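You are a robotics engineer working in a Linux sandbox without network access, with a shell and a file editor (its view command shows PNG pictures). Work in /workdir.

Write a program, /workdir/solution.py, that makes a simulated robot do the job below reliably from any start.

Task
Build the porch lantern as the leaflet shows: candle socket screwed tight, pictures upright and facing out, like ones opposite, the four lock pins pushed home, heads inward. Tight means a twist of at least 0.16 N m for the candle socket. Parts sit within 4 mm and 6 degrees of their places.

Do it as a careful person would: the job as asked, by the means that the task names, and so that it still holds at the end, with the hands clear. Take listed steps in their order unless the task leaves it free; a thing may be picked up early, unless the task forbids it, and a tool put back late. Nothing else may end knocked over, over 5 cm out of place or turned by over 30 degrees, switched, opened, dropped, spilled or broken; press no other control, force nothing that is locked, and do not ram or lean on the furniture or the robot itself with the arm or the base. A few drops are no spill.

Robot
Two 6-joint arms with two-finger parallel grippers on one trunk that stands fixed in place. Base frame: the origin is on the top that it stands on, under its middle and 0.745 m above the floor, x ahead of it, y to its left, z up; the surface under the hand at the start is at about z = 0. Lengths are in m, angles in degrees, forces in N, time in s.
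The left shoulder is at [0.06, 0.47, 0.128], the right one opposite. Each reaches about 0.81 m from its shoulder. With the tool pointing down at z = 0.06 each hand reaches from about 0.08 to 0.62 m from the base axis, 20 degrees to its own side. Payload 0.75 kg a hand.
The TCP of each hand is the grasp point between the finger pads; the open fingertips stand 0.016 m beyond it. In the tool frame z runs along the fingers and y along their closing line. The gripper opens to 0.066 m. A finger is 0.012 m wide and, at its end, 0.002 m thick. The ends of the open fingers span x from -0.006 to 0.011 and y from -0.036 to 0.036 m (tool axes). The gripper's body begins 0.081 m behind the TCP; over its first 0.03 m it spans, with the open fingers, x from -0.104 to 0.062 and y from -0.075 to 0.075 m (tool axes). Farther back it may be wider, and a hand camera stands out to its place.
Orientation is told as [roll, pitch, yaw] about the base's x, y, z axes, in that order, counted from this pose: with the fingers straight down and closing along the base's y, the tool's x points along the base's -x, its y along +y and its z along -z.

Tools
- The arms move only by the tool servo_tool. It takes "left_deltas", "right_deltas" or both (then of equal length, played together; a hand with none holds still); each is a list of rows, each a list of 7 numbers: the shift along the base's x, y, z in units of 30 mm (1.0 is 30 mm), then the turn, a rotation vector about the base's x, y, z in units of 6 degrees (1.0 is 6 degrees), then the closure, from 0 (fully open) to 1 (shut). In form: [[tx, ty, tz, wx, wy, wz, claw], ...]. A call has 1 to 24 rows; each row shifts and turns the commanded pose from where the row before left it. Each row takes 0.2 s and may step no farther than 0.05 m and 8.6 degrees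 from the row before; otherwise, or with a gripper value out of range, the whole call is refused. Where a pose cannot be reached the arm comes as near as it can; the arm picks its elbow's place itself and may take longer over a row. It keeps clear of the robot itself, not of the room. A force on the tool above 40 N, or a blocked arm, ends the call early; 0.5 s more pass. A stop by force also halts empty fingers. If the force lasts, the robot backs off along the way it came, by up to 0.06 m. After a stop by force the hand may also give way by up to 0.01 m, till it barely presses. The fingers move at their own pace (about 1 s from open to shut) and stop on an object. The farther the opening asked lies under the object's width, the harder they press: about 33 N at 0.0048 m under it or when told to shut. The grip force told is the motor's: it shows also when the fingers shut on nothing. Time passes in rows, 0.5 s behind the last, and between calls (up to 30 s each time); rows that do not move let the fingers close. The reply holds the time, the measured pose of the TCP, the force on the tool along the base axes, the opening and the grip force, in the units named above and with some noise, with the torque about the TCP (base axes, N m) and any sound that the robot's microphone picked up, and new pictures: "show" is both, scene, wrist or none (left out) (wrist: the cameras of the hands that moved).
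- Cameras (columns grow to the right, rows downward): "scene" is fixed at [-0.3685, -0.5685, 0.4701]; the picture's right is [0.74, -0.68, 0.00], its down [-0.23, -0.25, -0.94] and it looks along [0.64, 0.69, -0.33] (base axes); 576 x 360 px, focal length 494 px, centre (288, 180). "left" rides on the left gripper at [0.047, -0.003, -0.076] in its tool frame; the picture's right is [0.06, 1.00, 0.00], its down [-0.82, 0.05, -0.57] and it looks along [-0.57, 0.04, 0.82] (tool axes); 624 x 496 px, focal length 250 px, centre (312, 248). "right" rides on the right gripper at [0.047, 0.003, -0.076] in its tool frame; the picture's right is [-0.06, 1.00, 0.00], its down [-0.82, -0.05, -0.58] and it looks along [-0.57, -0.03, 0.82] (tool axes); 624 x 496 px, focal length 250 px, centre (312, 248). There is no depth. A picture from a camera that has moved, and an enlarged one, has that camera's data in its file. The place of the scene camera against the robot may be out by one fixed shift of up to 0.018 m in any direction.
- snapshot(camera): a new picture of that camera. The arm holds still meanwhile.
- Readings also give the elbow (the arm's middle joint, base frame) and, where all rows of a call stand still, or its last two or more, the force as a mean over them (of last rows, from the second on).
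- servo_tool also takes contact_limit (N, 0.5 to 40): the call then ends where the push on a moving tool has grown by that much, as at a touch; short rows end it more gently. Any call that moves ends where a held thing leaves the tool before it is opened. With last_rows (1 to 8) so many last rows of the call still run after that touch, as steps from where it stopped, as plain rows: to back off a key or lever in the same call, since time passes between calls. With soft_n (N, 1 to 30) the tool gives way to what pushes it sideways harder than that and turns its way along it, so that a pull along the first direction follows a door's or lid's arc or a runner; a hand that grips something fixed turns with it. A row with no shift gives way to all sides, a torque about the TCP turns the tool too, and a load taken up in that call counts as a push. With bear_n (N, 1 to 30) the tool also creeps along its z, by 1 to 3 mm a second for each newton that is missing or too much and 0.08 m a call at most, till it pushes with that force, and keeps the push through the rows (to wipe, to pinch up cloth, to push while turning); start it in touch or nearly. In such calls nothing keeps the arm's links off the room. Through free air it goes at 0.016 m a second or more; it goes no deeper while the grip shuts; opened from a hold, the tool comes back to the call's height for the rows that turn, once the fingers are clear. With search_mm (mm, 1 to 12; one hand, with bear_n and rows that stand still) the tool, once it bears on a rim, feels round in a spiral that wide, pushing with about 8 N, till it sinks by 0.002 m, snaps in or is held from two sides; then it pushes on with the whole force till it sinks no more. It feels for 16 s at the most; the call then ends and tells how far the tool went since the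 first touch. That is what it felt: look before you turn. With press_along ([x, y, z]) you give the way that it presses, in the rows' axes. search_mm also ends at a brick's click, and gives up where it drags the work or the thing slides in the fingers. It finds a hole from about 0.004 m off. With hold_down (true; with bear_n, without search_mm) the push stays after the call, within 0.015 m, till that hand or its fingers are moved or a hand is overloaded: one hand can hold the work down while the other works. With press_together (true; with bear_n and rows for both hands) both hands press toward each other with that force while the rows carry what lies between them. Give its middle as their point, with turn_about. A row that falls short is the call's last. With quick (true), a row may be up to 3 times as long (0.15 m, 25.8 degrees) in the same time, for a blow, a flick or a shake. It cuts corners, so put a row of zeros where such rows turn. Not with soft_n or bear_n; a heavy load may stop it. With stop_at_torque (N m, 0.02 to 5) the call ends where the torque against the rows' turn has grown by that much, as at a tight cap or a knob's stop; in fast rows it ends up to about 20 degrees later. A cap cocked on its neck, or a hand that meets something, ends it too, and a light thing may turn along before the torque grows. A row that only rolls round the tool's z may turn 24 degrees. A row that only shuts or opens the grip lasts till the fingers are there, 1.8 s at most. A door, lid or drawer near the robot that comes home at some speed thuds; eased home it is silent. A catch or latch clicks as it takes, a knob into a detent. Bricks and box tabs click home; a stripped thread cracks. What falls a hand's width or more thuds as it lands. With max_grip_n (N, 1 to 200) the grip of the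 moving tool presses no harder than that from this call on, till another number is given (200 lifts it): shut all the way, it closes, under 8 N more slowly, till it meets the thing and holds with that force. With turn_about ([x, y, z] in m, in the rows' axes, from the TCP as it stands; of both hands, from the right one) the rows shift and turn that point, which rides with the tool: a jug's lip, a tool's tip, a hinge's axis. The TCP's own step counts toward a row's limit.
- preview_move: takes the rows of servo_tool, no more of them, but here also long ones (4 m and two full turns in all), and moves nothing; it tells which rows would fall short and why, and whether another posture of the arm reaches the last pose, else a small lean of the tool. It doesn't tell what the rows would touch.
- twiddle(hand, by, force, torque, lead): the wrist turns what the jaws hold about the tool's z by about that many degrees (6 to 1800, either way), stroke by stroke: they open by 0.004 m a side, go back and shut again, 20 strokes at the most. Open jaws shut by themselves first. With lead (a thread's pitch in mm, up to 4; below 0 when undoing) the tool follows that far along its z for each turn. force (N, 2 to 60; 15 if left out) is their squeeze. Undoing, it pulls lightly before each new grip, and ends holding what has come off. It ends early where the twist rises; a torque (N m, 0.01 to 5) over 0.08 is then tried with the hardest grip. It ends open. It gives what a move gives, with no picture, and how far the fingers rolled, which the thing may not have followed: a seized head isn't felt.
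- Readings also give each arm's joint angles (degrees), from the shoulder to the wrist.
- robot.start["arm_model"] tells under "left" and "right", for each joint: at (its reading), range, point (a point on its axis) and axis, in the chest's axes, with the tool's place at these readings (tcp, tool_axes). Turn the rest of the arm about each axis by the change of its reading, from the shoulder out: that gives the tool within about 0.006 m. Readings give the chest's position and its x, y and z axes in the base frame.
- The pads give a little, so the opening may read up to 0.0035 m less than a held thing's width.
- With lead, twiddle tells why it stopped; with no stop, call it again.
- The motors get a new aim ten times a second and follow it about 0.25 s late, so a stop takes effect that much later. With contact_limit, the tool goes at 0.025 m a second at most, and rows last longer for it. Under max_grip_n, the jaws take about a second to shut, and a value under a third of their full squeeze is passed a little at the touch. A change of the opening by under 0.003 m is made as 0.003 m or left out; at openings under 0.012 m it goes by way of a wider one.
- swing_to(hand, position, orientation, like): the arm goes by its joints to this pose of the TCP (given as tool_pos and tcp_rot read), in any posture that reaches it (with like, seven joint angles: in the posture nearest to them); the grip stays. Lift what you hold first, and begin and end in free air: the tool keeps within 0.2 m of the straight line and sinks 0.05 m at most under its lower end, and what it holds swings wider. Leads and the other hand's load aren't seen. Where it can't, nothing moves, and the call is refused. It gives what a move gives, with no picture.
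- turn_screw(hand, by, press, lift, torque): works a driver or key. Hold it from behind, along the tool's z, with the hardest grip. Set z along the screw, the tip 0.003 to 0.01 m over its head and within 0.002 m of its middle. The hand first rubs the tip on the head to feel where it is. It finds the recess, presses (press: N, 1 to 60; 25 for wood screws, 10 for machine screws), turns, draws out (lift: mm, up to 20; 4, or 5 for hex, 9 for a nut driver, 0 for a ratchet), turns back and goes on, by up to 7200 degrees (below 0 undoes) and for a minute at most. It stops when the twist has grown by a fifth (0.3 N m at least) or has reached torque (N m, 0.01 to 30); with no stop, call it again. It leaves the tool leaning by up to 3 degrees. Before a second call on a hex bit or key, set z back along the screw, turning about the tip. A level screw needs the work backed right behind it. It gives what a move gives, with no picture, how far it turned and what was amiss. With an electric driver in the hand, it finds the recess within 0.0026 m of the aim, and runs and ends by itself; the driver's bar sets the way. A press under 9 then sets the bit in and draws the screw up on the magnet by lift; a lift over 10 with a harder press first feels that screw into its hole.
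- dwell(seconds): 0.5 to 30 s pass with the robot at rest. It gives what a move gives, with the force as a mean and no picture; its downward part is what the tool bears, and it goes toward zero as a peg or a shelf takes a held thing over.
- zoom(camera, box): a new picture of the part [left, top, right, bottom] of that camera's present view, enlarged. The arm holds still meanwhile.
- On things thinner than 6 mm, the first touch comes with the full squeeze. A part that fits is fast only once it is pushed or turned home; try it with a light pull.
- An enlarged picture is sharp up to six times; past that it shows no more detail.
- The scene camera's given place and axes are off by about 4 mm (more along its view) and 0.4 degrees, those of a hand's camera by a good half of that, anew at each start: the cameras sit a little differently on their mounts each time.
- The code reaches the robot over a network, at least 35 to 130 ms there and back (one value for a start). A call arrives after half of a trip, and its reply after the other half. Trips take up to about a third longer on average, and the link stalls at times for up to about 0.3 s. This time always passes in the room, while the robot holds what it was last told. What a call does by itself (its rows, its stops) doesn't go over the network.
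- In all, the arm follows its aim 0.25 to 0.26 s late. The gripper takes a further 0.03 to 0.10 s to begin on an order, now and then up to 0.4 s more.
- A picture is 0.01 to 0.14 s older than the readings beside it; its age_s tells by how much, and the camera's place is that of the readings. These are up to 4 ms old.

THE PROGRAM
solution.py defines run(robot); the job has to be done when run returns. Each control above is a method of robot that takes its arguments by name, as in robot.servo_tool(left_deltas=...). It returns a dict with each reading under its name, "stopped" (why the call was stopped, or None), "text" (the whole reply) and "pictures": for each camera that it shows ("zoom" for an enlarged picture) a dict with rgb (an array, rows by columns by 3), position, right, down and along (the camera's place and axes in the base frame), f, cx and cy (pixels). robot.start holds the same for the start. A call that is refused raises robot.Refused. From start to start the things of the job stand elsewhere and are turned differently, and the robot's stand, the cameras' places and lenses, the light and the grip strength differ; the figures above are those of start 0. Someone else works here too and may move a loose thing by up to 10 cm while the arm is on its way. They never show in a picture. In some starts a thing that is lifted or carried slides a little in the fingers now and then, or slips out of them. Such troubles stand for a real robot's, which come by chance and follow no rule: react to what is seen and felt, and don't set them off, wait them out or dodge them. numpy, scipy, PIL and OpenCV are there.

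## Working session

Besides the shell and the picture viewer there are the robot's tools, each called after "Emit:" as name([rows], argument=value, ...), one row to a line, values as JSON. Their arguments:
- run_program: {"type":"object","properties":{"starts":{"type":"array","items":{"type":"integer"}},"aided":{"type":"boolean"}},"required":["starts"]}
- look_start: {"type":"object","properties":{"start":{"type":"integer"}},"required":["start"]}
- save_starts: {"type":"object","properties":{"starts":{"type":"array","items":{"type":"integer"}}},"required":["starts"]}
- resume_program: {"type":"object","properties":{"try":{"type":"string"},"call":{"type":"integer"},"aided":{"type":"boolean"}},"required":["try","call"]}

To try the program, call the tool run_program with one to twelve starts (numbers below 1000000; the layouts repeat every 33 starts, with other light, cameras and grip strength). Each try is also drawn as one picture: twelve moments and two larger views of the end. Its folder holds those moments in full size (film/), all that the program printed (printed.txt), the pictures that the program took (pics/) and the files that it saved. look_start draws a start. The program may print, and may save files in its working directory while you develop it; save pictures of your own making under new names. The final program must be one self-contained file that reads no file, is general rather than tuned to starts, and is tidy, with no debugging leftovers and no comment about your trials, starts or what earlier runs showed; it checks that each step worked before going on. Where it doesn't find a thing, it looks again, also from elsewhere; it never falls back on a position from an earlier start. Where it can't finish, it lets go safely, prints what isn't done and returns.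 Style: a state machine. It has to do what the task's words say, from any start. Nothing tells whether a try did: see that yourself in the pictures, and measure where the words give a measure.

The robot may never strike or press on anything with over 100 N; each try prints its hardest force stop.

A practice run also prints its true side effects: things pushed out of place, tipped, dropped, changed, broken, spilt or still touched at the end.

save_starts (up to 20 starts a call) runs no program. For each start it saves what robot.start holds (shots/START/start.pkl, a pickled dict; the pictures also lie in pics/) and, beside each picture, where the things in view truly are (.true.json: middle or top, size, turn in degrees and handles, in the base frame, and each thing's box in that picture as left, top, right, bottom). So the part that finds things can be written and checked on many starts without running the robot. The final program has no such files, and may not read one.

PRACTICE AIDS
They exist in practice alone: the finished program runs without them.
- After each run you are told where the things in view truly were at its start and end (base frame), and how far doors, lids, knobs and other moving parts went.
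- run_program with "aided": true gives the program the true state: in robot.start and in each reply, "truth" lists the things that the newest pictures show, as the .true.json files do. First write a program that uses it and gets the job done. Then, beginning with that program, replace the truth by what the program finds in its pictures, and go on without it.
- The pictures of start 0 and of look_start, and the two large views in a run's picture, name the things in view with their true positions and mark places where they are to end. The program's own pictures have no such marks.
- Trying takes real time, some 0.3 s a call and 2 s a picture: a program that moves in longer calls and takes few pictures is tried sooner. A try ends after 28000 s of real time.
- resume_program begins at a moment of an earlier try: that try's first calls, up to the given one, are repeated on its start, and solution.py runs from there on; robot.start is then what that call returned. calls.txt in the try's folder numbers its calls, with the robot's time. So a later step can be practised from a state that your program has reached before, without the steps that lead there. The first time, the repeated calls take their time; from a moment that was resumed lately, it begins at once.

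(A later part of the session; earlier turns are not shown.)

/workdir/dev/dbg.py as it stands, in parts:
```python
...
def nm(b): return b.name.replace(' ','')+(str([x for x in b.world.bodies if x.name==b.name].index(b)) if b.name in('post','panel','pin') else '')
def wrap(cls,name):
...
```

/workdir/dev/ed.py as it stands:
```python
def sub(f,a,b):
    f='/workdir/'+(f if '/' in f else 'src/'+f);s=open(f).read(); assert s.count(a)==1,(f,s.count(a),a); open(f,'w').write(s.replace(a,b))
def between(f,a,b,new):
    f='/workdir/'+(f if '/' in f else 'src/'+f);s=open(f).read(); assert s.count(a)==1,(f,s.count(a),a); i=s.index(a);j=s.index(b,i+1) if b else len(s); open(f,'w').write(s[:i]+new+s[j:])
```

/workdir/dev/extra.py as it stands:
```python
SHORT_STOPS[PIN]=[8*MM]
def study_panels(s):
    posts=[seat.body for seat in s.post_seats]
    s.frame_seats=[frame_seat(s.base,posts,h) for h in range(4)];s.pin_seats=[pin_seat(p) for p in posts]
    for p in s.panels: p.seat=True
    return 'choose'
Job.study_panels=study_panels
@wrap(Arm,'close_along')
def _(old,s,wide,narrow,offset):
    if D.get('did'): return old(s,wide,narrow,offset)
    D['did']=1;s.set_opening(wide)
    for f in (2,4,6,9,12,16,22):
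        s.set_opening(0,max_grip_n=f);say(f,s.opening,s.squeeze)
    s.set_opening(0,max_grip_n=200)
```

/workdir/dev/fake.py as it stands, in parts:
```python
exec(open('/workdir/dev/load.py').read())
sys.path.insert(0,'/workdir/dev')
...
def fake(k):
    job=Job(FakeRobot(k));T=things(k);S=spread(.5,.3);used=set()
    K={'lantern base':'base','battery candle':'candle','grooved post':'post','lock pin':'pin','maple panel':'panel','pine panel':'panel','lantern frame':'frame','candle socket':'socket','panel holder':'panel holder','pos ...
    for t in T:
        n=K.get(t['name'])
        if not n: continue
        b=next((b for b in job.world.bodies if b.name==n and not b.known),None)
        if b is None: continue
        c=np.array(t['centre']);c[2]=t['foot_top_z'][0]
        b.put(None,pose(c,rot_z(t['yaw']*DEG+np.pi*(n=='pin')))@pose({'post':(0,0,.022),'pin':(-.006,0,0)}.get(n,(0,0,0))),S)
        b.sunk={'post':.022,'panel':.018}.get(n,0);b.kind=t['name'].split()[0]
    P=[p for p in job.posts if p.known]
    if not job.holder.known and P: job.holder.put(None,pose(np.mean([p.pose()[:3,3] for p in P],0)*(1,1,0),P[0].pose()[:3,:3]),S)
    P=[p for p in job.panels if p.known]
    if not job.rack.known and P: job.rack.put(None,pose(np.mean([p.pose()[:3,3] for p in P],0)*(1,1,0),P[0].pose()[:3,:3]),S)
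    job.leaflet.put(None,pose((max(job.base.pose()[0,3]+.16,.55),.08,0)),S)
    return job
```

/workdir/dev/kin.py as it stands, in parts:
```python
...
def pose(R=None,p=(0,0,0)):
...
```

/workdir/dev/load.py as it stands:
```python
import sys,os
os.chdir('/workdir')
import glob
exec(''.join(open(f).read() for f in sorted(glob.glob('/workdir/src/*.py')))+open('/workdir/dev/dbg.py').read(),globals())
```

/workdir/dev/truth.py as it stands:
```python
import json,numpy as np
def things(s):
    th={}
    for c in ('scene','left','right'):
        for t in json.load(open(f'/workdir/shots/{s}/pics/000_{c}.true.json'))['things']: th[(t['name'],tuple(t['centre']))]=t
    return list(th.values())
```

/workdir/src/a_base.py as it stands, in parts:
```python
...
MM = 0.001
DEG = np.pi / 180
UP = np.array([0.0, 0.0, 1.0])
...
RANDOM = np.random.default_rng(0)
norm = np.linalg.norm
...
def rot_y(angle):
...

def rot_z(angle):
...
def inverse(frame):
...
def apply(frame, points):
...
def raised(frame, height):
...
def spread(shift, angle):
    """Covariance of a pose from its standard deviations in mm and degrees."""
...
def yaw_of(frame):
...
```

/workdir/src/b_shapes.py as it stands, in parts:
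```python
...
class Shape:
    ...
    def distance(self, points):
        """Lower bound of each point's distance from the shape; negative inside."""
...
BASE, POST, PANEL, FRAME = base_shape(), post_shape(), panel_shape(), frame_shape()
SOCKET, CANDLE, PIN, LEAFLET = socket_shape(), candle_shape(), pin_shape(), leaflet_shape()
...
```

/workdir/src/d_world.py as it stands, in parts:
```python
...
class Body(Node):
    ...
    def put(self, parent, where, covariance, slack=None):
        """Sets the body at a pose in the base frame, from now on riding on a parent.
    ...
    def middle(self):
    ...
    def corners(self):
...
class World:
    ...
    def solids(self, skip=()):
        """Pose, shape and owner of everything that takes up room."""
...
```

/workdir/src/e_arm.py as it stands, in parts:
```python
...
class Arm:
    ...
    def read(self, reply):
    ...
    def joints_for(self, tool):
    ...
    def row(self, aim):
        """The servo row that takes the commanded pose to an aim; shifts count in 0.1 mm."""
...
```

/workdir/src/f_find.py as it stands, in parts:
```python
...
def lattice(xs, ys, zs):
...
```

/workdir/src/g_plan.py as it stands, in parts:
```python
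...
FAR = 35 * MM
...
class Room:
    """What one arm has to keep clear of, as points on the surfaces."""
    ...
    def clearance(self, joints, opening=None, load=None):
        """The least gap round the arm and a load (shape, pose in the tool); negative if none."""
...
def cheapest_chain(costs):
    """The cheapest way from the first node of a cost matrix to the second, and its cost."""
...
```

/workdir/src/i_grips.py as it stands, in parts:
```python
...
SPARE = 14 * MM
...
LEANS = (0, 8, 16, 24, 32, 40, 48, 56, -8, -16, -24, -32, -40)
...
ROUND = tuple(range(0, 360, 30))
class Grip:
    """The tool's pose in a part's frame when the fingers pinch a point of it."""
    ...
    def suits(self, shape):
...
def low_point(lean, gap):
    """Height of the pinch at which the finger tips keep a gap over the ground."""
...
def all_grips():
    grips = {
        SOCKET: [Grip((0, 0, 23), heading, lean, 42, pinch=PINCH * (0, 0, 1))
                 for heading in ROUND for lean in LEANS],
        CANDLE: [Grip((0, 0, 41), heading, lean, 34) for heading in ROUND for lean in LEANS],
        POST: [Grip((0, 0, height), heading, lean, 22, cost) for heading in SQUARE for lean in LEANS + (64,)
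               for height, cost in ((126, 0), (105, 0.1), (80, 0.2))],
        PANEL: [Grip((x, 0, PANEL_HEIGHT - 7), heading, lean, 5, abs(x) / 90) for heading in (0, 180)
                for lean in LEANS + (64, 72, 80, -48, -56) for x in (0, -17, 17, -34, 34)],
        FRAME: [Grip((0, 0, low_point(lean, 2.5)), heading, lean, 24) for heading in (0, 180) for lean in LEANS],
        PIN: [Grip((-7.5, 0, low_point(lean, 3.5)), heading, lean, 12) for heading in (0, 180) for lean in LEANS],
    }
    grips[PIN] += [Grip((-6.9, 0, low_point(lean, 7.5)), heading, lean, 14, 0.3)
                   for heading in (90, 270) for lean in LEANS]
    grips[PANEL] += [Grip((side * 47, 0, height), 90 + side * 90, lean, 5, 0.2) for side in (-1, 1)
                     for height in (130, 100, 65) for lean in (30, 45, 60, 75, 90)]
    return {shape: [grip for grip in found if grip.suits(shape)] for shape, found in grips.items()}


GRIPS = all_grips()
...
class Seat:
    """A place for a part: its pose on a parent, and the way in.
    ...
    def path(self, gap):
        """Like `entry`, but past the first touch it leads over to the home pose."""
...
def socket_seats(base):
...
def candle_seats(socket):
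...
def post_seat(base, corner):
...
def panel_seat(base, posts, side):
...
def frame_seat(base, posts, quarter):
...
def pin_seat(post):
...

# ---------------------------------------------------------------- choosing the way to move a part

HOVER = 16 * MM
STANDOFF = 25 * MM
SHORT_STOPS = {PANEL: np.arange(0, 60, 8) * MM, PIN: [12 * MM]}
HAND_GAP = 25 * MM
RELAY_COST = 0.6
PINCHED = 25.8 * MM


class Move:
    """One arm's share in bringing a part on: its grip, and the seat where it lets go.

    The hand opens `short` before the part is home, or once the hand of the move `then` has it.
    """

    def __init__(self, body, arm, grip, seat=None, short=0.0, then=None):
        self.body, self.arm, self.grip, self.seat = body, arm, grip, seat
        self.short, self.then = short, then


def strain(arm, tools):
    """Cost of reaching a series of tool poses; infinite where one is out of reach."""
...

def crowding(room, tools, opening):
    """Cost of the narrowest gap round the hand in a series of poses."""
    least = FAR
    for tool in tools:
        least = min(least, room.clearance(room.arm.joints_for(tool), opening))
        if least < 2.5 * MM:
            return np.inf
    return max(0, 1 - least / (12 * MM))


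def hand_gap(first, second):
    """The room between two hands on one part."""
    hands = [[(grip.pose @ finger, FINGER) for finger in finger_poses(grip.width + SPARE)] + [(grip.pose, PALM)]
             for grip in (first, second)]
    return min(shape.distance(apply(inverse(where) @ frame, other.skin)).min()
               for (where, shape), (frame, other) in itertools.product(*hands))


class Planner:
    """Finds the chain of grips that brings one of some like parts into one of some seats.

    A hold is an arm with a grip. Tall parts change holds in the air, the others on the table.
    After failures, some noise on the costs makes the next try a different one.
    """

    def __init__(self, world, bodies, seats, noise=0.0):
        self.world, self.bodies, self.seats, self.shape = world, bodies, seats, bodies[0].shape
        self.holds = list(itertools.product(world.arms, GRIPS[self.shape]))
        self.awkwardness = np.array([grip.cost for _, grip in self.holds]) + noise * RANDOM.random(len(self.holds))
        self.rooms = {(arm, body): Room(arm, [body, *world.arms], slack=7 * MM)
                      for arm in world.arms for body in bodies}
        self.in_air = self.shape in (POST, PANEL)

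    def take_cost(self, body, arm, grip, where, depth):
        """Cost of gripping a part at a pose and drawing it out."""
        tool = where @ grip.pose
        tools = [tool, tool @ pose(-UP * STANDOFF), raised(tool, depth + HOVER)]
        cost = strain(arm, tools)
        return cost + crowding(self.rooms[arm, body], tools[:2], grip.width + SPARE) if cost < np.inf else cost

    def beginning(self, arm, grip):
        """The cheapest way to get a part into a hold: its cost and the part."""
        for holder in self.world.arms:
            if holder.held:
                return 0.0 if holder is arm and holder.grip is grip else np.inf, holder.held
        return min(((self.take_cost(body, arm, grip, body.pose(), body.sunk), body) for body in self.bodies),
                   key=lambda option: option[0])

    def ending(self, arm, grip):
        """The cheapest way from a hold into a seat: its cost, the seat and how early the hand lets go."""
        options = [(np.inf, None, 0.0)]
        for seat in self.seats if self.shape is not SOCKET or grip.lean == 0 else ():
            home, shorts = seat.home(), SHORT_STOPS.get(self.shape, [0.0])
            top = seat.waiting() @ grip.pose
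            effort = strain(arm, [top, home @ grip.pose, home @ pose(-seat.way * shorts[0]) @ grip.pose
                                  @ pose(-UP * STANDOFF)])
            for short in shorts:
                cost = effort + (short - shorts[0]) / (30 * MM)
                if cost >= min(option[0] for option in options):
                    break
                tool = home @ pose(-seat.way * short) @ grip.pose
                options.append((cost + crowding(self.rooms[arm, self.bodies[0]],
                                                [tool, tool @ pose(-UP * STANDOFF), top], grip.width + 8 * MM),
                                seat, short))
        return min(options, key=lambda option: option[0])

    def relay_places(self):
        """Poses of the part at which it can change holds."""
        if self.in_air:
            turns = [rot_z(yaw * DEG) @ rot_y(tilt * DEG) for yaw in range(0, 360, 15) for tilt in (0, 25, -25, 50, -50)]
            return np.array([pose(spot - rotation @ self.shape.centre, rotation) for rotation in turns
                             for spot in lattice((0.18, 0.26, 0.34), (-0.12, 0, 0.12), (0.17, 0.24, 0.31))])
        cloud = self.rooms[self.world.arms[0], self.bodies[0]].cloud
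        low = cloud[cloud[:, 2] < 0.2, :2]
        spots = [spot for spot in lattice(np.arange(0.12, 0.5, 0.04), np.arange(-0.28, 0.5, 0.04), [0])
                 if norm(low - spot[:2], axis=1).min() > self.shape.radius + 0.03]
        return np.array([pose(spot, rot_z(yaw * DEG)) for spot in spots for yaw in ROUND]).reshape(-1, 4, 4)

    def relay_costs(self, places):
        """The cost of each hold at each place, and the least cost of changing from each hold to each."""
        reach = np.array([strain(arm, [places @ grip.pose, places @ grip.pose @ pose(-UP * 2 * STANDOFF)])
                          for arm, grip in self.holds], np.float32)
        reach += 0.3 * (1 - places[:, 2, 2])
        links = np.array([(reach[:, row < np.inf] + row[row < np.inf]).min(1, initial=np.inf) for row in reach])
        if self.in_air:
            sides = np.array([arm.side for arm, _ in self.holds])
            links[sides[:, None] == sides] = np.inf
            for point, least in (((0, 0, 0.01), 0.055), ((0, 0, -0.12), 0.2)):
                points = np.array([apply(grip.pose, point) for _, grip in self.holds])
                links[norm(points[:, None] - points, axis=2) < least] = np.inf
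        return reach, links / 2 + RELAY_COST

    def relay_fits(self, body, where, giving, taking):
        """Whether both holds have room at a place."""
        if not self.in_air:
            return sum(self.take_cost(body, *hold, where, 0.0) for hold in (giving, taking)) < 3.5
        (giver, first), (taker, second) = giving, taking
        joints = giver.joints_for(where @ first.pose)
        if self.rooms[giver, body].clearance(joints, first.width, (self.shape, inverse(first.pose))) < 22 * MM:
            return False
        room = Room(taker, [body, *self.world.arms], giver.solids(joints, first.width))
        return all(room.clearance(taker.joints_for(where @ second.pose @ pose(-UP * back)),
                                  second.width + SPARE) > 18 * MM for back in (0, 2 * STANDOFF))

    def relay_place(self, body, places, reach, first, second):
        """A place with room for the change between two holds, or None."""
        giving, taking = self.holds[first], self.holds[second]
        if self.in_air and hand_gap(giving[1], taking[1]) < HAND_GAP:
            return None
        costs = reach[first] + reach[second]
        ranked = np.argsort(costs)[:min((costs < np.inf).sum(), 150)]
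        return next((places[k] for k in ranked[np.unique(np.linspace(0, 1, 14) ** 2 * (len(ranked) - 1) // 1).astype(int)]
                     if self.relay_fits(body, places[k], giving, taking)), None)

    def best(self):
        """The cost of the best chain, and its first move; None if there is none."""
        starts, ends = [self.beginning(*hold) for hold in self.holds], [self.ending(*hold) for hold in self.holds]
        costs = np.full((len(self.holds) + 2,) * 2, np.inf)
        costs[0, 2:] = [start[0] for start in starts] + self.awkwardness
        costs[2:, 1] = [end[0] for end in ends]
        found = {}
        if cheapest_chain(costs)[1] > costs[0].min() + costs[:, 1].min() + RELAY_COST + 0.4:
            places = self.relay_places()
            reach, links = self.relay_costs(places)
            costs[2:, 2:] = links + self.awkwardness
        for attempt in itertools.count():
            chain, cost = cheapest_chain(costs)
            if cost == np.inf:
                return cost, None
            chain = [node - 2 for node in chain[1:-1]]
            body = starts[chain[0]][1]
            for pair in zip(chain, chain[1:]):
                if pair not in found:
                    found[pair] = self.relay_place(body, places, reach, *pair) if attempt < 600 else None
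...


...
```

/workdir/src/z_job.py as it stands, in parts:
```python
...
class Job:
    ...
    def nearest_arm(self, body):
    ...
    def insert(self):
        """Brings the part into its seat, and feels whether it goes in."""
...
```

```bash
cd /workdir; rm -f dev/extra.py; cp -r src /tmp/src_old; cat > /tmp/e.py <<'EOF'
import sys; sys.path.insert(0,'/workdir/dev')
from ed import *
between('i_grips.py','# ---------------------------------------------------------------- choosing the way','class Move:','''# ---------------------------------------------------------------- choosing the way to move a part

HOVER = 16 * MM
STANDOFF = 25 * MM
LOOSE = 8 * MM
SHORT_STOPS = {PANEL: np.arange(0, 60, 8) * MM, PIN: np.array([0, 12]) * MM}
HAND_GAP = 25 * MM
RELAY_COST = 0.6
PINCHED = 25.8 * MM


class Pinch(Grip):
    """A grip on the head of a started pin and on the far side of its tenon."""

    def __init__(self, heading, lean, out):
        super().__init__((out / MM / 2 - 0.9, 0, low_point(lean, 8.5)), heading, lean, (PINCHED + out) / MM)


''')
between('i_grips.py','def crowding(','def hand_gap','''def crowding(room, stations):
    """Cost of the narrowest gap round the hand at a series of tool poses, each with its opening."""
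    least = FAR
    for tool, opening in stations:
        least = min(least, room.clearance(room.arm.joints_for(tool), opening))
        if least < 2.5 * MM:
            return np.inf
    return max(0, 1 - least / (12 * MM))


def drawn_back(tool, distance=STANDOFF):
    return tool @ pose(-UP * distance)


def cheapest(options):
    return min(options, key=lambda option: option[0])


''')
between('i_grips.py','class Planner:',None,'''class Planner:
    """Finds the chain of grips that brings one of some like parts into one of some seats.

    A hold is an arm with a grip. Tall parts change holds in the air, the others on the table.
    After failures, some noise on the costs makes the next try a different one.
    """

    def __init__(self, world, bodies, seats, noise=0.0):
        self.world, self.bodies, self.seats, self.shape = world, bodies, seats, bodies[0].shape
        self.holds, self.noise = list(itertools.product(world.arms, GRIPS[self.shape])), noise
        self.awkwardness = np.array([grip.cost for _, grip in self.holds]) + noise * RANDOM.random(len(self.holds))
        self.rooms = {(arm, body): Room(arm, [body, *world.arms], slack=7 * MM)
                      for arm in world.arms for body in bodies}
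        self.in_air = self.shape in (POST, PANEL)
        self.shorts = SHORT_STOPS.get(self.shape, np.zeros(1))

    def take_cost(self, body, arm, grip, where, lift):
        """Cost of gripping a part at a pose and lifting it."""
        tool, opening = where @ grip.pose, grip.width + SPARE
        cost = strain(arm, [tool, drawn_back(tool), raised(tool, lift)])
        if cost == np.inf:
            return cost
        return cost + crowding(self.rooms[arm, body], [(tool, opening), (drawn_back(tool), opening)])

    def leave_cost(self, arm, grip, seat, shorts, via):
        """Cost of moving a part from a pose into its seat, and how early the hand best lets go."""
        home, opening, best = seat.home(), grip.width + LOOSE, (np.inf, 0.0)
        effort = strain(arm, [via @ grip.pose, home @ grip.pose, drawn_back(home @ grip.pose)])
        for short in shorts:
            cost, tool = effort + short / (30 * MM), home @ pose(-seat.way * short) @ grip.pose
            if cost < best[0]:
                cost += crowding(self.rooms[arm, self.bodies[0]], [
                    (tool, opening), (tool, grip.width), (drawn_back(tool), opening), (via @ grip.pose, opening)])
                best = min(best, (cost, short))
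        return best

    def beginning(self, arm, grip):
        """The cheapest way to get a part into a hold: its cost and the part."""
        for holder in self.world.arms:
            if holder.held:
                return 0.0 if holder is arm and holder.grip is grip else np.inf, holder.held
        return cheapest((self.take_cost(body, arm, grip, body.pose(), body.sunk + HOVER), body)
                        for body in self.bodies)

    def endings(self, seat):
        """For each hold the cost of going on into a seat, how early the hand lets go, and the seat."""
        shorts, waiting = self.shorts, seat.waiting()
        if self.shape is PIN and not self.finish(seat, shorts[-1]):
            shorts = shorts[:1]
        return [(*self.leave_cost(arm, grip, seat, () if self.shape is SOCKET and grip.lean else shorts, waiting),
                 seat) for arm, grip in self.holds]

    def finish(self, seat, out):
        """The best move for a part that stands some way out of its seat, or None."""
        body, where, options = self.bodies[0], seat.home() @ pose(-seat.way * out), [(np.inf, None)]
        for (arm, grip), awkwardness in zip(self.holds, self.awkwardness):
            cost = self.take_cost(body, arm, grip, where, 0.0) + awkwardness
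            if cost < cheapest(options)[0]:
                more, short = self.leave_cost(arm, grip, seat, self.shorts[self.shorts < max(out - LOOSE, MM)], where)
                options.append((cost + more, Move(body, arm, grip, seat, short)))
        for arm, heading, lean in itertools.product(self.world.arms, (90, 270), LEANS) if self.shape is PIN else ():
            grip = Pinch(heading, lean, out)
            cost = self.take_cost(body, arm, grip, where, 0.0) + grip.cost + self.noise * RANDOM.random()
            options.append((cost, Move(body, arm, grip, seat)))
        return cheapest(options)[1]

    def relay_places(self):
        """Poses of the part at which it can change holds."""
        if self.in_air:
            turns = [rot_z(yaw * DEG) @ rot_y(tilt * DEG) for yaw in range(0, 360, 15) for tilt in (0, 25, -25, 50, -50)]
            return np.array([pose(spot - rotation @ self.shape.centre, rotation) for rotation in turns
                             for spot in lattice((0.18, 0.26, 0.34), (-0.12, 0, 0.12), (0.17, 0.24, 0.31))])
        spots = free_spots(self.rooms[self.world.arms[0], self.bodies[0]], self.shape.radius)
        return np.array([pose(spot, rot_z(yaw * DEG)) for spot in spots for yaw in ROUND]).reshape(-1, 4, 4)

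    def relay_costs(self, places):
        """The cost of each hold at each place, and the least cost of changing from each hold to each."""
        reach = np.array([strain(arm, [places @ grip.pose, drawn_back(places @ grip.pose, 2 * STANDOFF)])
                          for arm, grip in self.holds], np.float32)
        reach += 0.3 * (1 - places[:, 2, 2])
        changes = np.array([(reach[:, row < np.inf] + row[row < np.inf]).min(1, initial=np.inf) for row in reach])
        if self.in_air:
            sides = np.array([arm.side for arm, _ in self.holds])
            changes[sides[:, None] == sides] = np.inf
            for point, least in (((0, 0, 0.01), 0.055), ((0, 0, -0.12), 0.2)):
                points = np.array([apply(grip.pose, point) for _, grip in self.holds])
                changes[norm(points[:, None] - points, axis=2) < least] = np.inf
        return reach, changes / 2 + RELAY_COST

    def relay_fits(self, body, where, giving, taking):
        """Whether both holds have room at a place."""
        if not self.in_air:
            return sum(self.take_cost(body, *hold, where, HOVER) for hold in (giving, taking)) < 3.5
        (giver, first), (taker, second) = giving, taking
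        joints = giver.joints_for(where @ first.pose)
        if self.rooms[giver, body].clearance(joints, first.width, (self.shape, inverse(first.pose))) < 22 * MM:
            return False
        room = Room(taker, [body, *self.world.arms], giver.solids(joints, first.width))
        return all(room.clearance(taker.joints_for(drawn_back(where @ second.pose, back)),
                                  second.width + SPARE) > 18 * MM for back in (0, 2 * STANDOFF))

    def relay_place(self, body, places, reach, first, second):
        """A place with room for the change between two holds, or None."""
        giving, taking = self.holds[first], self.holds[second]
        if self.in_air and hand_gap(giving[1], taking[1]) < HAND_GAP:
            return None
        costs = reach[first] + reach[second]
        ranked = np.argsort(costs)[:min((costs < np.inf).sum(), 150)]
        tried = np.unique((np.linspace(0, 1, 14) ** 2 * (len(ranked) - 1)).astype(int))
        return next((place for place in places[ranked[tried]] if self.relay_fits(body, place, giving, taking)), None)

    def relayed_chain(self, costs, starts):
        """The cheapest chain whose changes of hold all have a place: its holds, its cost and those places."""
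        places, found = self.relay_places(), {}
        reach, changes = self.relay_costs(places)
        costs = costs.copy()
        costs[2:, 2:] = changes + self.awkwardness
        for _ in range(600):
            chain, cost = cheapest_chain(costs)
            holds = [node - 2 for node in chain[1:-1]]
            for pair in zip(holds, holds[1:]):
                if pair not in found:
                    found[pair] = self.relay_place(starts[holds[0]][1], places, reach, *pair)
                if found[pair] is None:
                    costs[pair[0] + 2, pair[1] + 2] = np.inf
                    break
            else:
                return cost, holds, found
        return np.inf, [], found

    def best(self):
        """The cost of the best chain, and its first move; None if there is none."""
        starts = [self.beginning(*hold) for hold in self.holds]
        ends = [cheapest(options) for options in zip(*map(self.endings, self.seats))]
        costs = np.full((len(self.holds) + 2,) * 2, np.inf)
        costs[0, 2:] = [start[0] for start in starts] + self.awkwardness
        costs[2:, 1] = [end[0] for end in ends]
        chain, cost = cheapest_chain(costs)
        holds, places = [node - 2 for node in chain[1:-1]], {}
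        if cost > costs[0].min() + costs[:, 1].min() + RELAY_COST + 0.4:
            cost, holds, places = cheapest([(cost, holds, places), self.relayed_chain(costs, starts)])
        if not holds:
            return cost, None
        body, (_, short, seat) = starts[holds[0]][1], ends[holds[0]]
        if len(holds) == 1:
            return cost, Move(body, *self.holds[holds[0]], seat, short)
        then = Move(body, *self.holds[holds[1]]) if self.in_air else None
        return cost, Move(body, *self.holds[holds[0]], Seat(None, places[holds[0], holds[1]]), then=then)


def free_spots(room, radius):
    """Places on the table with room for a thing of some size."""
    low = room.cloud[room.cloud[:, 2] < 0.2, :2]
    return [spot for spot in lattice(np.arange(0.12, 0.5, 0.04), np.arange(-0.28, 0.5, 0.04), [0])
            if norm(low - spot[:2], axis=1).min() > radius + 0.03]


def plan_move(world, bodies, seats, noise):
    """The next move for some like parts; far seats come first, since filled near ones bar the way."""
    groups = [seats]
    if bodies[0].shape in (POST, PIN):
        arm = nearest_arm(world.arms, np.mean([seat.home()[:3, 3] for seat in seats], 0) + bodies[0].middle())
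        groups = [[seat] for seat in sorted(seats, key=lambda seat: -norm((seat.home() - arm.nominal)[:3, 3]))]
    moves = (Planner(world, bodies, group, noise).best()[1] for group in groups)
    return next(filter(None, moves), None)
''')
sub('i_grips.py','def hand_gap(','''def nearest_arm(arms, point):
    return min(arms, key=lambda arm: norm(arm.nominal[:3, 3] - point))


def hand_gap(''')
EOF
python /tmp/e.py
cat > dev/plan.py <<'EOF'
exec(open('/workdir/dev/fake.py').read())
S=spread(.5,.3);D['quiet']=1
d=lambda m:f"{m.arm.name[0]}{m.grip.lean}"+(f"s{m.short*1e3:.0f}" if m.short else '')+('P' if isinstance(m.grip,Pinch) else '')
@wrap(Planner,'best')
def _(old,s):
    r=old(s);D['c']=r[0];D['tries']=D.get('tries',0)+1;return r
def do(job,bodies,seats,out):
    bodies=[b for b in bodies if b.known and b.seat is None];s=''
    if not bodies: out.append('-');return
    for rep in range(5):
        D['tries']=0;m=plan_move(job.world,bodies,seats,0)
        for a in job.world.arms: a.held=None
        if m is None: s+='NONE';m=Move(bodies[0],None,None,seats[0]);break
        if not rep: s=f"{D['c']:.1f}"+'!'*(D['tries']-1)+':'
        if m.then:
            s+=d(m)+'>';bodies=[m.body];a=m.then.arm;a.held,a.grip=m.body,m.then.grip;m.body.put(a.tool,a.pose()@inverse(a.grip.pose),S);continue
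        if m.seat.parent is None: s+=f"{d(m)}T";m.body.put(None,m.seat.home(),S);m.body.sunk=0;continue
        s+=d(m);break
    else: s+='LOOP';m.seat=seats[0]
    m.body.put(m.seat.parent,m.seat.home(),S);m.body.seat=m.seat
    if m.body.shape is PIN and m.short:
        p=Planner(job.world,[m.body],[m.seat]).finish(m.seat,m.short);s+='/'+(d(p) if p else 'NOPINCH')
    out.append(s)
    return m
for k in eval(sys.argv[1]):
    job=fake(k);out=[];t=time.time();b=job.base
    do(job,[job.socket],socket_seats(b),out)
    if not job.socket.known: job.socket.put(b,socket_seats(b)[0].home(),S)
    do(job,[job.candle],candle_seats(job.socket),out);out.append('|')
    seats=[post_seat(b,c) for c in range(4)];posts=[None]*4;free=list(seats)
    for _ in range(4):
        m=do(job,job.posts,free,out)
        if m: posts[seats.index(m.seat)]=m.body;free.remove(m.seat)
    if None in posts: print(k,' '.join(out));continue
    out.append('|');q=int(np.argmin([Planner(job.world,[job.frame],[frame_seat(b,posts,q),frame_seat(b,posts,q+2)]).best()[0] for q in (0,1)])) if job.frame.known else 0
    for kind,qq in(('maple',q),('pine',1-q)):
        free=[panel_seat(b,posts,s) for s in(qq,qq+2)]
        for _ in range(2):
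            m=do(job,[p for p in job.panels if getattr(p,'kind','')==kind],free,out)
            if m: free.remove(m.seat)
    out.append('|');do(job,[job.frame],[frame_seat(b,posts,q),frame_seat(b,posts,q+2)],out);out.append('|')
    if not job.frame.known: job.frame.put(b,frame_seat(b,posts,q).home(),S)
    free=[pin_seat(p) for p in posts]
    for i,p in enumerate(job.pins):
        if not p.known: p.put(None,pose((.12,.1+.05*i,0)),S)
    for _ in range(4):
        m=do(job,job.pins,free,out)
        if m: free.remove(m.seat)
    print(k,(b.pose()[:2,3]*1e3).round().astype(int),'%.0f'%(yaw_of(b.pose())/DEG%90),' '.join(out),f'{time.time()-t:.0f}s',flush=True)
EOF
export OMP_NUM_THREADS=1 OPENBLAS_NUM_THREADS=1
(python dev/plan.py "range(0,33,2)" > /tmp/p0.txt 2>&1 &) ; (python dev/plan.py "range(1,33,2)" > /tmp/p1.txt 2>&1 &) ; sleep 100; cat /tmp/p0.txt /tmp/p1.txt
```

```text
0 [323  31] 8 1.7:r0 0.8:l0 | 1.1:l24 1.0:l16 0.9:l0 0.9:l0 | 2.3:r-40s16 4.4:r30>l-40s40 2.9:r40s32 4.4:r30>l-40s40 | 1.1:l8 | 2.8:l24s12/r32P 2.4:r0s12/r0P 2.7:l-8s12/l0P 3.0:l16s12/l0P 54s
2 [434  19] 82 NONE 1.3:r24 | 1.8:l64 1.2:l32 1.2:l32 1.0:l0 | 4.5:r30>l-40s40 5.9:r0>l75s56 3.1:r48s40 6.2:r0>l75s56 | 1.6:l-32 | 4.1!:r-16s12/r16P 2.4!:l-32s12/l40P 2.3!:l16s12/l8P NONE 42s
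1 [319  95] 0 2.0:l16Tl0 0.9:l0 | 1.0:l16 0.9:l0 0.9:l0 0.8:l0 | 2.9:l48s40 3.8:r60>l32s24 3.0:r60>l-16 3.3:l48s40 | 1.1:l0 | 2.1:l16s12/l16P 2.0:l0s12/l0P 2.3:l8s12/l0P 3.4:l-40Tl0s12/l0P 60s
```

```bash
sleep 570; cat /tmp/p0.txt /tmp/p1.txt | sort -n
```

```text
0 [323  31] 8 1.7:r0 0.8:l0 | 1.1:l24 1.0:l16 0.9:l0 0.9:l0 | 2.3:r-40s16 4.4:r30>l-40s40 2.9:r40s32 4.4:r30>l-40s40 | 1.1:l8 | 2.8:l24s12/r32P 2.4:r0s12/r0P 2.7:l-8s12/l0P 3.0:l16s12/l0P 54s
1 [319  95] 0 2.0:l16Tl0 0.9:l0 | 1.0:l16 0.9:l0 0.9:l0 0.8:l0 | 2.9:l48s40 3.8:r60>l32s24 3.0:r60>l-16 3.3:l48s40 | 1.1:l0 | 2.1:l16s12/l16P 2.0:l0s12/l0P 2.3:l8s12/l0P 3.4:l-40Tl0s12/l0P 60s
2 [434  19] 82 NONE 1.3:r24 | 1.8:l64 1.2:l32 1.2:l32 1.0:l0 | 4.5:r30>l-40s40 5.9:r0>l75s56 3.1:r48s40 6.2:r0>l75s56 | 1.6:l-32 | 4.1!:r-16s12/r16P 2.4!:l-32s12/l40P 2.3!:l16s12/l8P NONE 42s
3 [454  60] 50 1.9:l0 1.2:l8 | 1.3:l40 1.2:l32 0.9:l8 1.0:l0 | 4.7:r30>l48s48 5.5:r-16>l45s56 4.3:r56s48 7.3:r0>l75>r56s48 | 1.2:l24 | 2.3!!:l16s12/r32P 2.5!!:l16s12/l8P NONE NONE 40s
4 [315  49] 81 1.2:l0 1.0:r16 | 1.1:l24 0.9:l0 0.9:l0 0.9:l0 | 4.8:r30>l56s48 5.3:r-16>l45s56 2.5:r40s32 6.1:r8>l75s56 | 1.2:l8 | 2.4:l24s12/l24P 3.0:l8Tl16s12/r8P 2.2:l0s12/l0P 3.3:l-32Tl8s12/l0P 54s
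5 [356 -11] 2 1.4:l0 1.0:l8 | 1.5:l40 1.0:l24 1.0:l16 0.9:l0 | 2.2:r32s24 4.3:r48s48 2.4:r40s32 5.4:r0>l60s56 | 1.2:l24 | 3.3:l0Tl40s12/r24P 3.2:l24Tr0s12/r0P 2.8:l32s12/l16P 3.1:l-16s12/l8P 43s
6 [338 174] 7 NONE 0.9:l0 | 0.8:l0 0.7:l0 0.8:l0 0.7:l0 | 2.2:l32s24 4.4:r90>l16 2.1:l32s24 3.2:r75>l8 | 1.1:l0 | 2.0:l0s12/l0P 2.0:l0s12/l0P 2.1:l8s12/l0P 2.5:l8s12/l0P 49s
7 [393  55] 80 2.2:r0Tl0 1.1:r32 | 1.3:l40 0.9:l16 1.0:l16 0.9:l0 | 4.0:r45>l32s24 4.8:r30>l56s48 2.6:l40s32 5.2:r30>l64s56 | 1.2:l16 | 2.4!:l-32s12/l24P 3.8!:l-16s12/r16P 2.2!:l0s12/l0P NONE 52s
8 [334  83] 88 0.9:l0 1.1:l16 | 1.0:l24 0.8:l0 0.8:l0 0.8:l0 | 3.6:r-40s48 5.3:r-16>l45s56 4.8:r30>l-48s48 5.2:r-24>l45s56 | 1.1:l0 | 2.3:l-16s12/l24P 2.1:l16s12/l8P 2.1:l0s12/l0P 2.2:l0s12/l0P 55s
9 [376 126] 16 0.8:l0 0.8:l0 | 0.9:l16 0.8:l0 0.8:l0 0.8:l0 | 2.9:l40s32 7.1:r90>l32s24 3.6:r75>l16 5.1:r30>l64s56 | 1.0:l0 | 3.0:l0Tl16s12/l24P 3.2:l16s12/l8P 3.1:l32Tl0s12/l0P NONE 52s
10 [330  89] 85 2.1:r0Tl0 1.0:l0 | 0.9:l16 0.7:l0 0.8:l0 0.7:l0 | 3.6:r48s48 5.3:r-16>l45s56 4.6:r30>l-40s40 4.5:r30>l56s48 | 1.1:l0 | 2.1:l16s12/l24P 2.1:l16s12/l0P 2.1:l0s12/l0P 2.6:l16s12/l0P 70s
11 [366  84] 17 0.9:l0 1.0:l0 | 1.0:l24 1.0:l8 0.8:l0 0.8:l0 | 5.2:r30>l56s48 6.6:r30>l80s56 4.0:r56s48 4.6:r30>l56s48 | 1.1:l8 | 2.1:l24s12/l-24P 4.2:l-16s12/l16P 2.0:l0s12/l0P 2.6:l8s12/l0P 61s
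12 [475  77] 20 3.1:r0Tl0 1.1:l16 | 1.7:l40 1.4:l-24 1.0:l16 0.9:l0 | 4.1:r45>l40s32 5.7:r0>l60s56 5.9:r0>l75s56 7.3:r8>l75>r64s56 | 1.4:l24 | 2.3!!:l24s12/l16P 2.3!!:l16s12/l16P NONE NONE 46s
13 [251  22] 20 1.1:r0 0.9:r0 | 0.9:l16 0.9:l16 0.8:l0 0.8:l0 | 1.9:r-32 4.5:r48s48 1.9:r-32s8 5.0:r30>l56>r45>l40s24 | 1.3:l24 | 2.3:l16s12/r16P 3.1:l0Tl8s12/l0P 3.5:l32Tl8s12/l0P 3.5:l-16Tr0s12/r0P 66s
14 [383  61] 1 2.7:r8Tl0 1.0:l0 | 1.2:l32 0.9:l16 0.9:l8 0.9:l0 | 3.1:l40s32 5.5:r0>l60s56 5.3:r30>l64s56 5.4:r0>l60s56 | 1.3:l-16 | 2.5:l32s12/l40P 2.1!:l8s12/l8P 2.1!:l0s12/l0P NONE 59s
15 [325  34] 23 2.1:l24Tl0 1.1:r8 | 1.0:l24 0.9:l16 0.8:l0 0.8:l0 | 2.7:r48s40 4.7:r30>l-40s40 2.9:r40s24 5.4:r0>l60>r45>l48s40 | 1.2:l8 | 2.8:l-40s12/r32P 3.3:l24Tr8s12/r8P 2.7:l8s12/l0P 3.5:l40Tl0s12/l0P 71s
16 [378  -9] 61 1.2:r0 0.9:r8 | 1.5:l48 1.3:l32 1.1:l16 1.0:l8 | 5.1:r30>l-56s48 5.5:r0>l60s56 2.4:r40s32 5.8:r24>l60>r40s32 | 1.3:l32 | 2.9:r16s12/r24P 2.4:l24s12/r32P 3.3:l24Tr0s12/r8P 2.2:l16s12/l8P 56s
17 [293  53] 6 1.9:r0Tl0 1.0:r16 | 1.0:l16 1.0:l8 0.9:l0 0.9:l0 | 4.9:r48s32 5.4:r0>l60s56 2.4:r40s32 5.3:r-24>l40s48 | 1.0:l0 | 2.1:l16s12/l24P 2.4:l16s12/r8P 2.0:l0s12/l0P 2.8:l-16s12/l0P 60s
18 [458  93] 58 0.9:l0 0.9:l8 | 1.3:l32 1.2:l24 0.9:l0 1.0:l0 | 3.4:l40s40 5.4:r90>l40s24 4.6:l56s48 8.0:r0>l75>r60s56 | 1.3:l24 | 2.2!!:l16s12/l24P 2.0!!:l0s12/l0P NONE NONE 39s
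19 [423 223] 63 2.1:r0Tl0 0.7:l0 | 0.8:l8 0.8:l0 0.8:l0 0.8:l0 | 1.4:l16 9.6:l32>r90>l72s56 1.3:l16 3.7:r75>l16 | 1.1:l0 | 2.3:l8s12/l8P 3.1:l24Tl0s12/l0P 2.8:l-16s12/l0P 3.2:l-24Tl8s12/l0P 44s
20 [318  22] 88 1.0:l0 1.1:r8 | 1.1:l32 1.0:l16 0.8:l0 0.9:l0 | 2.3:r-40s16 5.3:r0>l60s56 4.2:r40s32 5.3:r0>l60s56 | 1.2:l16 | 3.3:l16Tl32s12/r24P 2.2:r0s12/r0P 3.1:l8Tl8s12/l8P 3.5:l-8Tl0s12/l0P 57s
21 [411  44] 41 1.0:l0 2.6:r8Tr24 | 1.1:l32 1.1:l32 0.8:l0 0.8:l0 | 3.6:l40s48 6.8:r0>l72s56 3.8:r56s48 4.2:r48s40 | 2.1:l0Tl24 | 2.5!:l32s12/r40P 2.2!:l16s12/r24P 2.0!:l8s12/l8P NONE 45s
22 [344  73] 80 1.2:l0 0.8:l0 | 1.0:l24 0.8:l0 0.8:l0 0.7:l0 | 4.4:r45>l48s40 5.4:r0>l60s56 3.1:r48s40 5.6:r0>l60s56 | 1.0:l0 | 2.3:l24s12/l24P 2.2:l16s12/l8P 3.5:l32s12/l0P NONE 52s
23 [353 128] 13 0.8:l0 1.5:r40 | 0.9:l16 0.8:l0 0.9:l0 0.8:l0 | 1.5:l16 5.4:r0>l60s56 4.4:l56s48 5.0:l40>r75>l16 | 1.1:l0 | 2.1:l16s12/l16P 2.0:l0s12/l0P 2.2:l-8s12/l0P NONE 53s
24 [346  62] 85 2.1:l24Tl0 1.0:l0 | 1.1:l32 0.8:l8 0.8:l0 0.8:l0 | 3.8:r45>l32s24 5.4:r32>l60s56 4.7:r-48s32 4.6:r30>l56s48 | 1.2:l8 | 2.3:l24s12/l-24P 2.2:l16s12/l16P 2.2:l8s12/l0P NONE 52s
```

```bash
cd /workdir; pkill -f dev/plan.py; cat > /tmp/t.py <<'EOF'
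exec(open('/workdir/dev/fake.py').read())
S=spread(.5,.3);D['quiet']=1
def built(k,shift=(0,0)):
    job=fake(k);b=job.base;b.local=pose((*shift,0))@b.local
    for c,p in enumerate(job.posts): p.put(b,post_seat(b,c).home(),S)
    for c,p in enumerate(job.panels): p.put(b,panel_seat(b,job.posts,c).home(),S)
    job.frame.put(b,frame_seat(b,job.posts,0).home(),S);job.socket.known=job.candle.known=False
    return job
GRIPS[PIN]+=[g for g in [Grip((-10.5,0,low_point(lean,3.5)),h,lean,12,.2) for h in(0,180) for lean in LEANS] if g.suits(PIN)]
for k in eval(sys.argv[1]):
    job=built(k);pin=job.pins[0]
    if not pin.known: pin.put(None,pose((.1,.1,0)),S)
    P=Planner(job.world,[pin],[]);o=[]
    for p in job.posts:
        s=pin_seat(p);w=s.waiting();r=[]
        for sh in(0,.012):
            c=[P.leave_cost(a,g,s,[sh],w)[0] for a,g in P.holds];i=int(np.argmin(c));r.append(f"{c[i]:.1f}{P.holds[i][0].name[0]}{P.holds[i][1].lean}/{np.isfinite(c).sum()}" if c[i]<np.inf else 'X')
        f=P.finish(s,.012);r.append(f"{f.arm.name[0]}{f.grip.lean}{'P'*isinstance(f.grip,Pinch)}" if f else 'NOFIN')
        h=s.heading();q=s.home()[:3,3];o.append(' '.join(r)+' (%s)'%' '.join('%.2f@%.0f'%(norm((q-a.nominal[:3,3])[:2]),((np.arctan2(h[1],h[0])-np.arctan2(*(q-a.nominal[:3,3])[1::-1]))/DEG+180)%360-180) for a in job.world.arms))
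    print(k,' | '.join(x for x in o if 'NOFIN' in x or 'X NOF' in x or 'X X' in x),flush=True)
EOF
export OMP_NUM_THREADS=1 OPENBLAS_NUM_THREADS=1; python /tmp/t.py "range(33)"
```

```text
0 
1 
2 X X r-40P (0.67@-48 0.60@-143)
3 X X NOFIN (0.64@-80 0.61@-178)
4 
5 
6 
7 
8 
9 
10 
11 
12 X X r56P (0.61@-109 0.61@149)
13 
14 
15 
16 
17 
18 X X l32P (0.62@-75 0.64@-171)
19 
20 
21 
22 
23 
24 
25 
26 
27 
28 
29 X X l40P (0.64@-77 0.59@-176)
30 
31 
32 X X l32P (0.60@-86 0.63@175)
```

```bash
cd /workdir; cat > /tmp/t2.py <<'EOF'
exec(open('/workdir/dev/fake.py').read())
S=spread(.5,.3);D['quiet']=1
for k in range(33):
    job=fake(k);o=[]
    for b in [job.socket,job.candle,job.frame,*job.pins]:
        if not b.known: continue
        P=Planner(job.world,[b],[]);c=np.array([P.beginning(*h)[0] for h in P.holds])
        if np.isfinite(c).sum()<4:
            st=np.array([strain(a,[b.pose()@g.pose,drawn_back(b.pose()@g.pose),raised(b.pose()@g.pose,HOVER)]) for a,g in P.holds])
            near=sorted((round(float(x.shape.distance(apply(inverse(x.pose()),b.corners())).min()*1e3)),x.name) for x in job.world.bodies if x.known and x is not b)[:2]
            o.append(f"{nm(b)} {(b.middle()*1e3).round()} yaw{yaw_of(b.pose())/DEG:.0f} ok{np.isfinite(c).sum()} reach{np.isfinite(st).sum()} {near}")
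    if o: print(k,'leaf %.2f'%job.leaflet.pose()[0,3],o)
EOF
export OMP_NUM_THREADS=1 OPENBLAS_NUM_THREADS=1; python /tmp/t2.py; cat dev/truth.py; python - <<'EOF'
import sys; sys.path.insert(0,'/workdir/dev')
from truth import things
for k in (6,9,22):
    print(k,[(t['name'],[round(x,2) for x in t['centre']]) for t in things(k) if t['name'] not in('grooved post','maple panel','pine panel')])
EOF
```

```text
2 leaf 0.59 ["pin1 [500. 150.   8.] yaw13 ok2 reach36 [(39, 'post holder'), (46, 'base')]"]
6 leaf 0.55 ["socket [531. -65.  14.] yaw-4 ok0 reach48 [(5, 'leaflet'), (32, 'panel holder')]"]
10 leaf 0.55 ["pin0 [148. 277.   8.] yaw-100 ok0 reach30 [(36, 'post holder'), (49, 'post')]"]
11 leaf 0.55 ["pin2 [298. 326.   8.] yaw-103 ok3 reach40 [(48, 'post holder'), (55, 'pin')]"]
15 leaf 0.55 ["pin1 [134. 289.   8.] yaw171 ok0 reach29 [(18, 'post holder'), (31, 'post')]"]
22 leaf 0.55 ["pin2 [565. 259.   8.] yaw-37 ok0 reach40 [(0, 'leaflet'), (131, 'base')]"]
31 leaf 0.55 ["pin1 [ 12. 326.   8.] yaw81 ok1 reach13 [(171, 'pin'), (216, 'post holder')]"]
import json,numpy as np
def things(s):
    th={}
    for c in ('scene','left','right'):
        for t in json.load(open(f'/workdir/shots/{s}/pics/000_{c}.true.json'))['things']: th[(t['name'],tuple(t['centre']))]=t
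    return list(th.values())
6 [('lantern base', [0.34, 0.17, 0.02]), ('battery candle', [0.3, 0.05, 0.04]), ('lock pin', [0.21, 0.32, 0.01]), ('lock pin', [0.15, 0.15, 0.01]), ('lock pin', [0.5, 0.38, 0.01]), ('lock pin', [0.15, 0.26, 0.01]), ('lantern frame', [0.47, 0.52, 0.02]), ('candle socket', [0.53, -0.07, 0.01])]
9 [('lantern base', [0.38, 0.13, 0.02]), ('battery candle', [0.08, 0.1, 0.04]), ('lock pin', [0.21, 0.4, 0.01]), ('lock pin', [0.2, 0.2, 0.01]), ('lock pin', [0.4, 0.29, 0.01]), ('lock pin', [0.52, 0.15, 0.01]), ('lantern frame', [0.28, 0.58, 0.02]), ('candle socket', [0.3, 0.3, 0.01])]
22 [('lantern base', [0.34, 0.07, 0.02]), ('battery candle', [0.12, 0.16, 0.04]), ('lock pin', [0.07, 0.35, 0.01]), ('lock pin', [0.18, 0.1, 0.01]), ('lock pin', [0.56, 0.26, 0.01]), ('lantern frame', [0.36, 0.43, 0.02]), ('candle socket', [0.21, -0.08, 0.01]), ('panel holder', [0.39, -0.12, 0.01])]
```

```bash
cd /workdir; cat > /tmp/e.py <<'EOF'
import sys; sys.path.insert(0,'/workdir/dev')
from ed import *
sub('i_grips.py',"""        PIN: [Grip((-7.5, 0, low_point(lean, 3.5)), heading, lean, 12) for heading in (0, 180) for lean in LEANS],""",
"""        PIN: [Grip((x, 0, low_point(lean, 3.5)), heading, lean, 12, cost) for heading in (0, 180)
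              for lean in LEANS for x, cost in ((-7.5, 0), (-10.5, 0.4))],""")
sub('dev/fake.py',"max(job.base.pose()[0,3]+.16,.55)","max(.56,max(b.corners()[:,0].max() for b in job.world.bodies if b.known and -.14<b.middle()[1]<.3)+.045)")
EOF
python /tmp/e.py; cat >> dev/fake.py <<'EOF'
def built(k,shift=(0,0)):
    job=fake(k);b=job.base;b.local=pose((*shift,0))@b.local
    for c,p in enumerate(job.posts): p.put(b,post_seat(b,c).home(),spread(.5,.3))
    for c,p in enumerate(job.panels): p.put(b,panel_seat(b,job.posts,c).home(),spread(.5,.3))
    job.frame.put(b,frame_seat(b,job.posts,0).home(),spread(.5,.3));job.socket.known=job.candle.known=False
    return job
EOF
sed -i 's/job=fake(k);o=\[\]/job=built(k);o=[]/; s/\[job.socket,job.candle,job.frame,\*job.pins\]/job.pins/;s/sum()<4/sum()<8/' /tmp/t2.py; export OMP_NUM_THREADS=1 OPENBLAS_NUM_THREADS=1; python /tmp/t2.py; python - <<'EOF'
import sys; sys.path.insert(0,'/workdir/dev')
from truth import things
print([sum(t['name']=='lock pin' for t in things(k)) for k in range(33)])
EOF
```

```text
2 leaf 0.57 ["pin1 [500. 150.   8.] yaw13 ok4 reach54 [(39, 'post holder'), (43, 'leaflet')]"]
9 leaf 0.60 ["pin3 [517. 146.   8.] yaw143 ok2 reach34 [(48, 'base'), (52, 'leaflet')]"]
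23 leaf 0.59 ["pin3 [529.  99.   8.] yaw25 ok0 reach40 [(39, 'leaflet'), (64, 'base')]"]
24 leaf 0.56 ["pin2 [471.  17.   8.] yaw71 ok0 reach53 [(38, 'base'), (47, 'post')]"]
31 leaf 0.56 ["pin1 [ 12. 326.   8.] yaw81 ok2 reach18 [(171, 'pin'), (216, 'post holder')]"]
[3, 4, 4, 3, 4, 3, 4, 4, 3, 4, 4, 3, 4, 4, 4, 4, 3, 4, 4, 4, 4, 3, 3, 4, 4, 4, 4, 3, 3, 4, 4, 4, 4]
```

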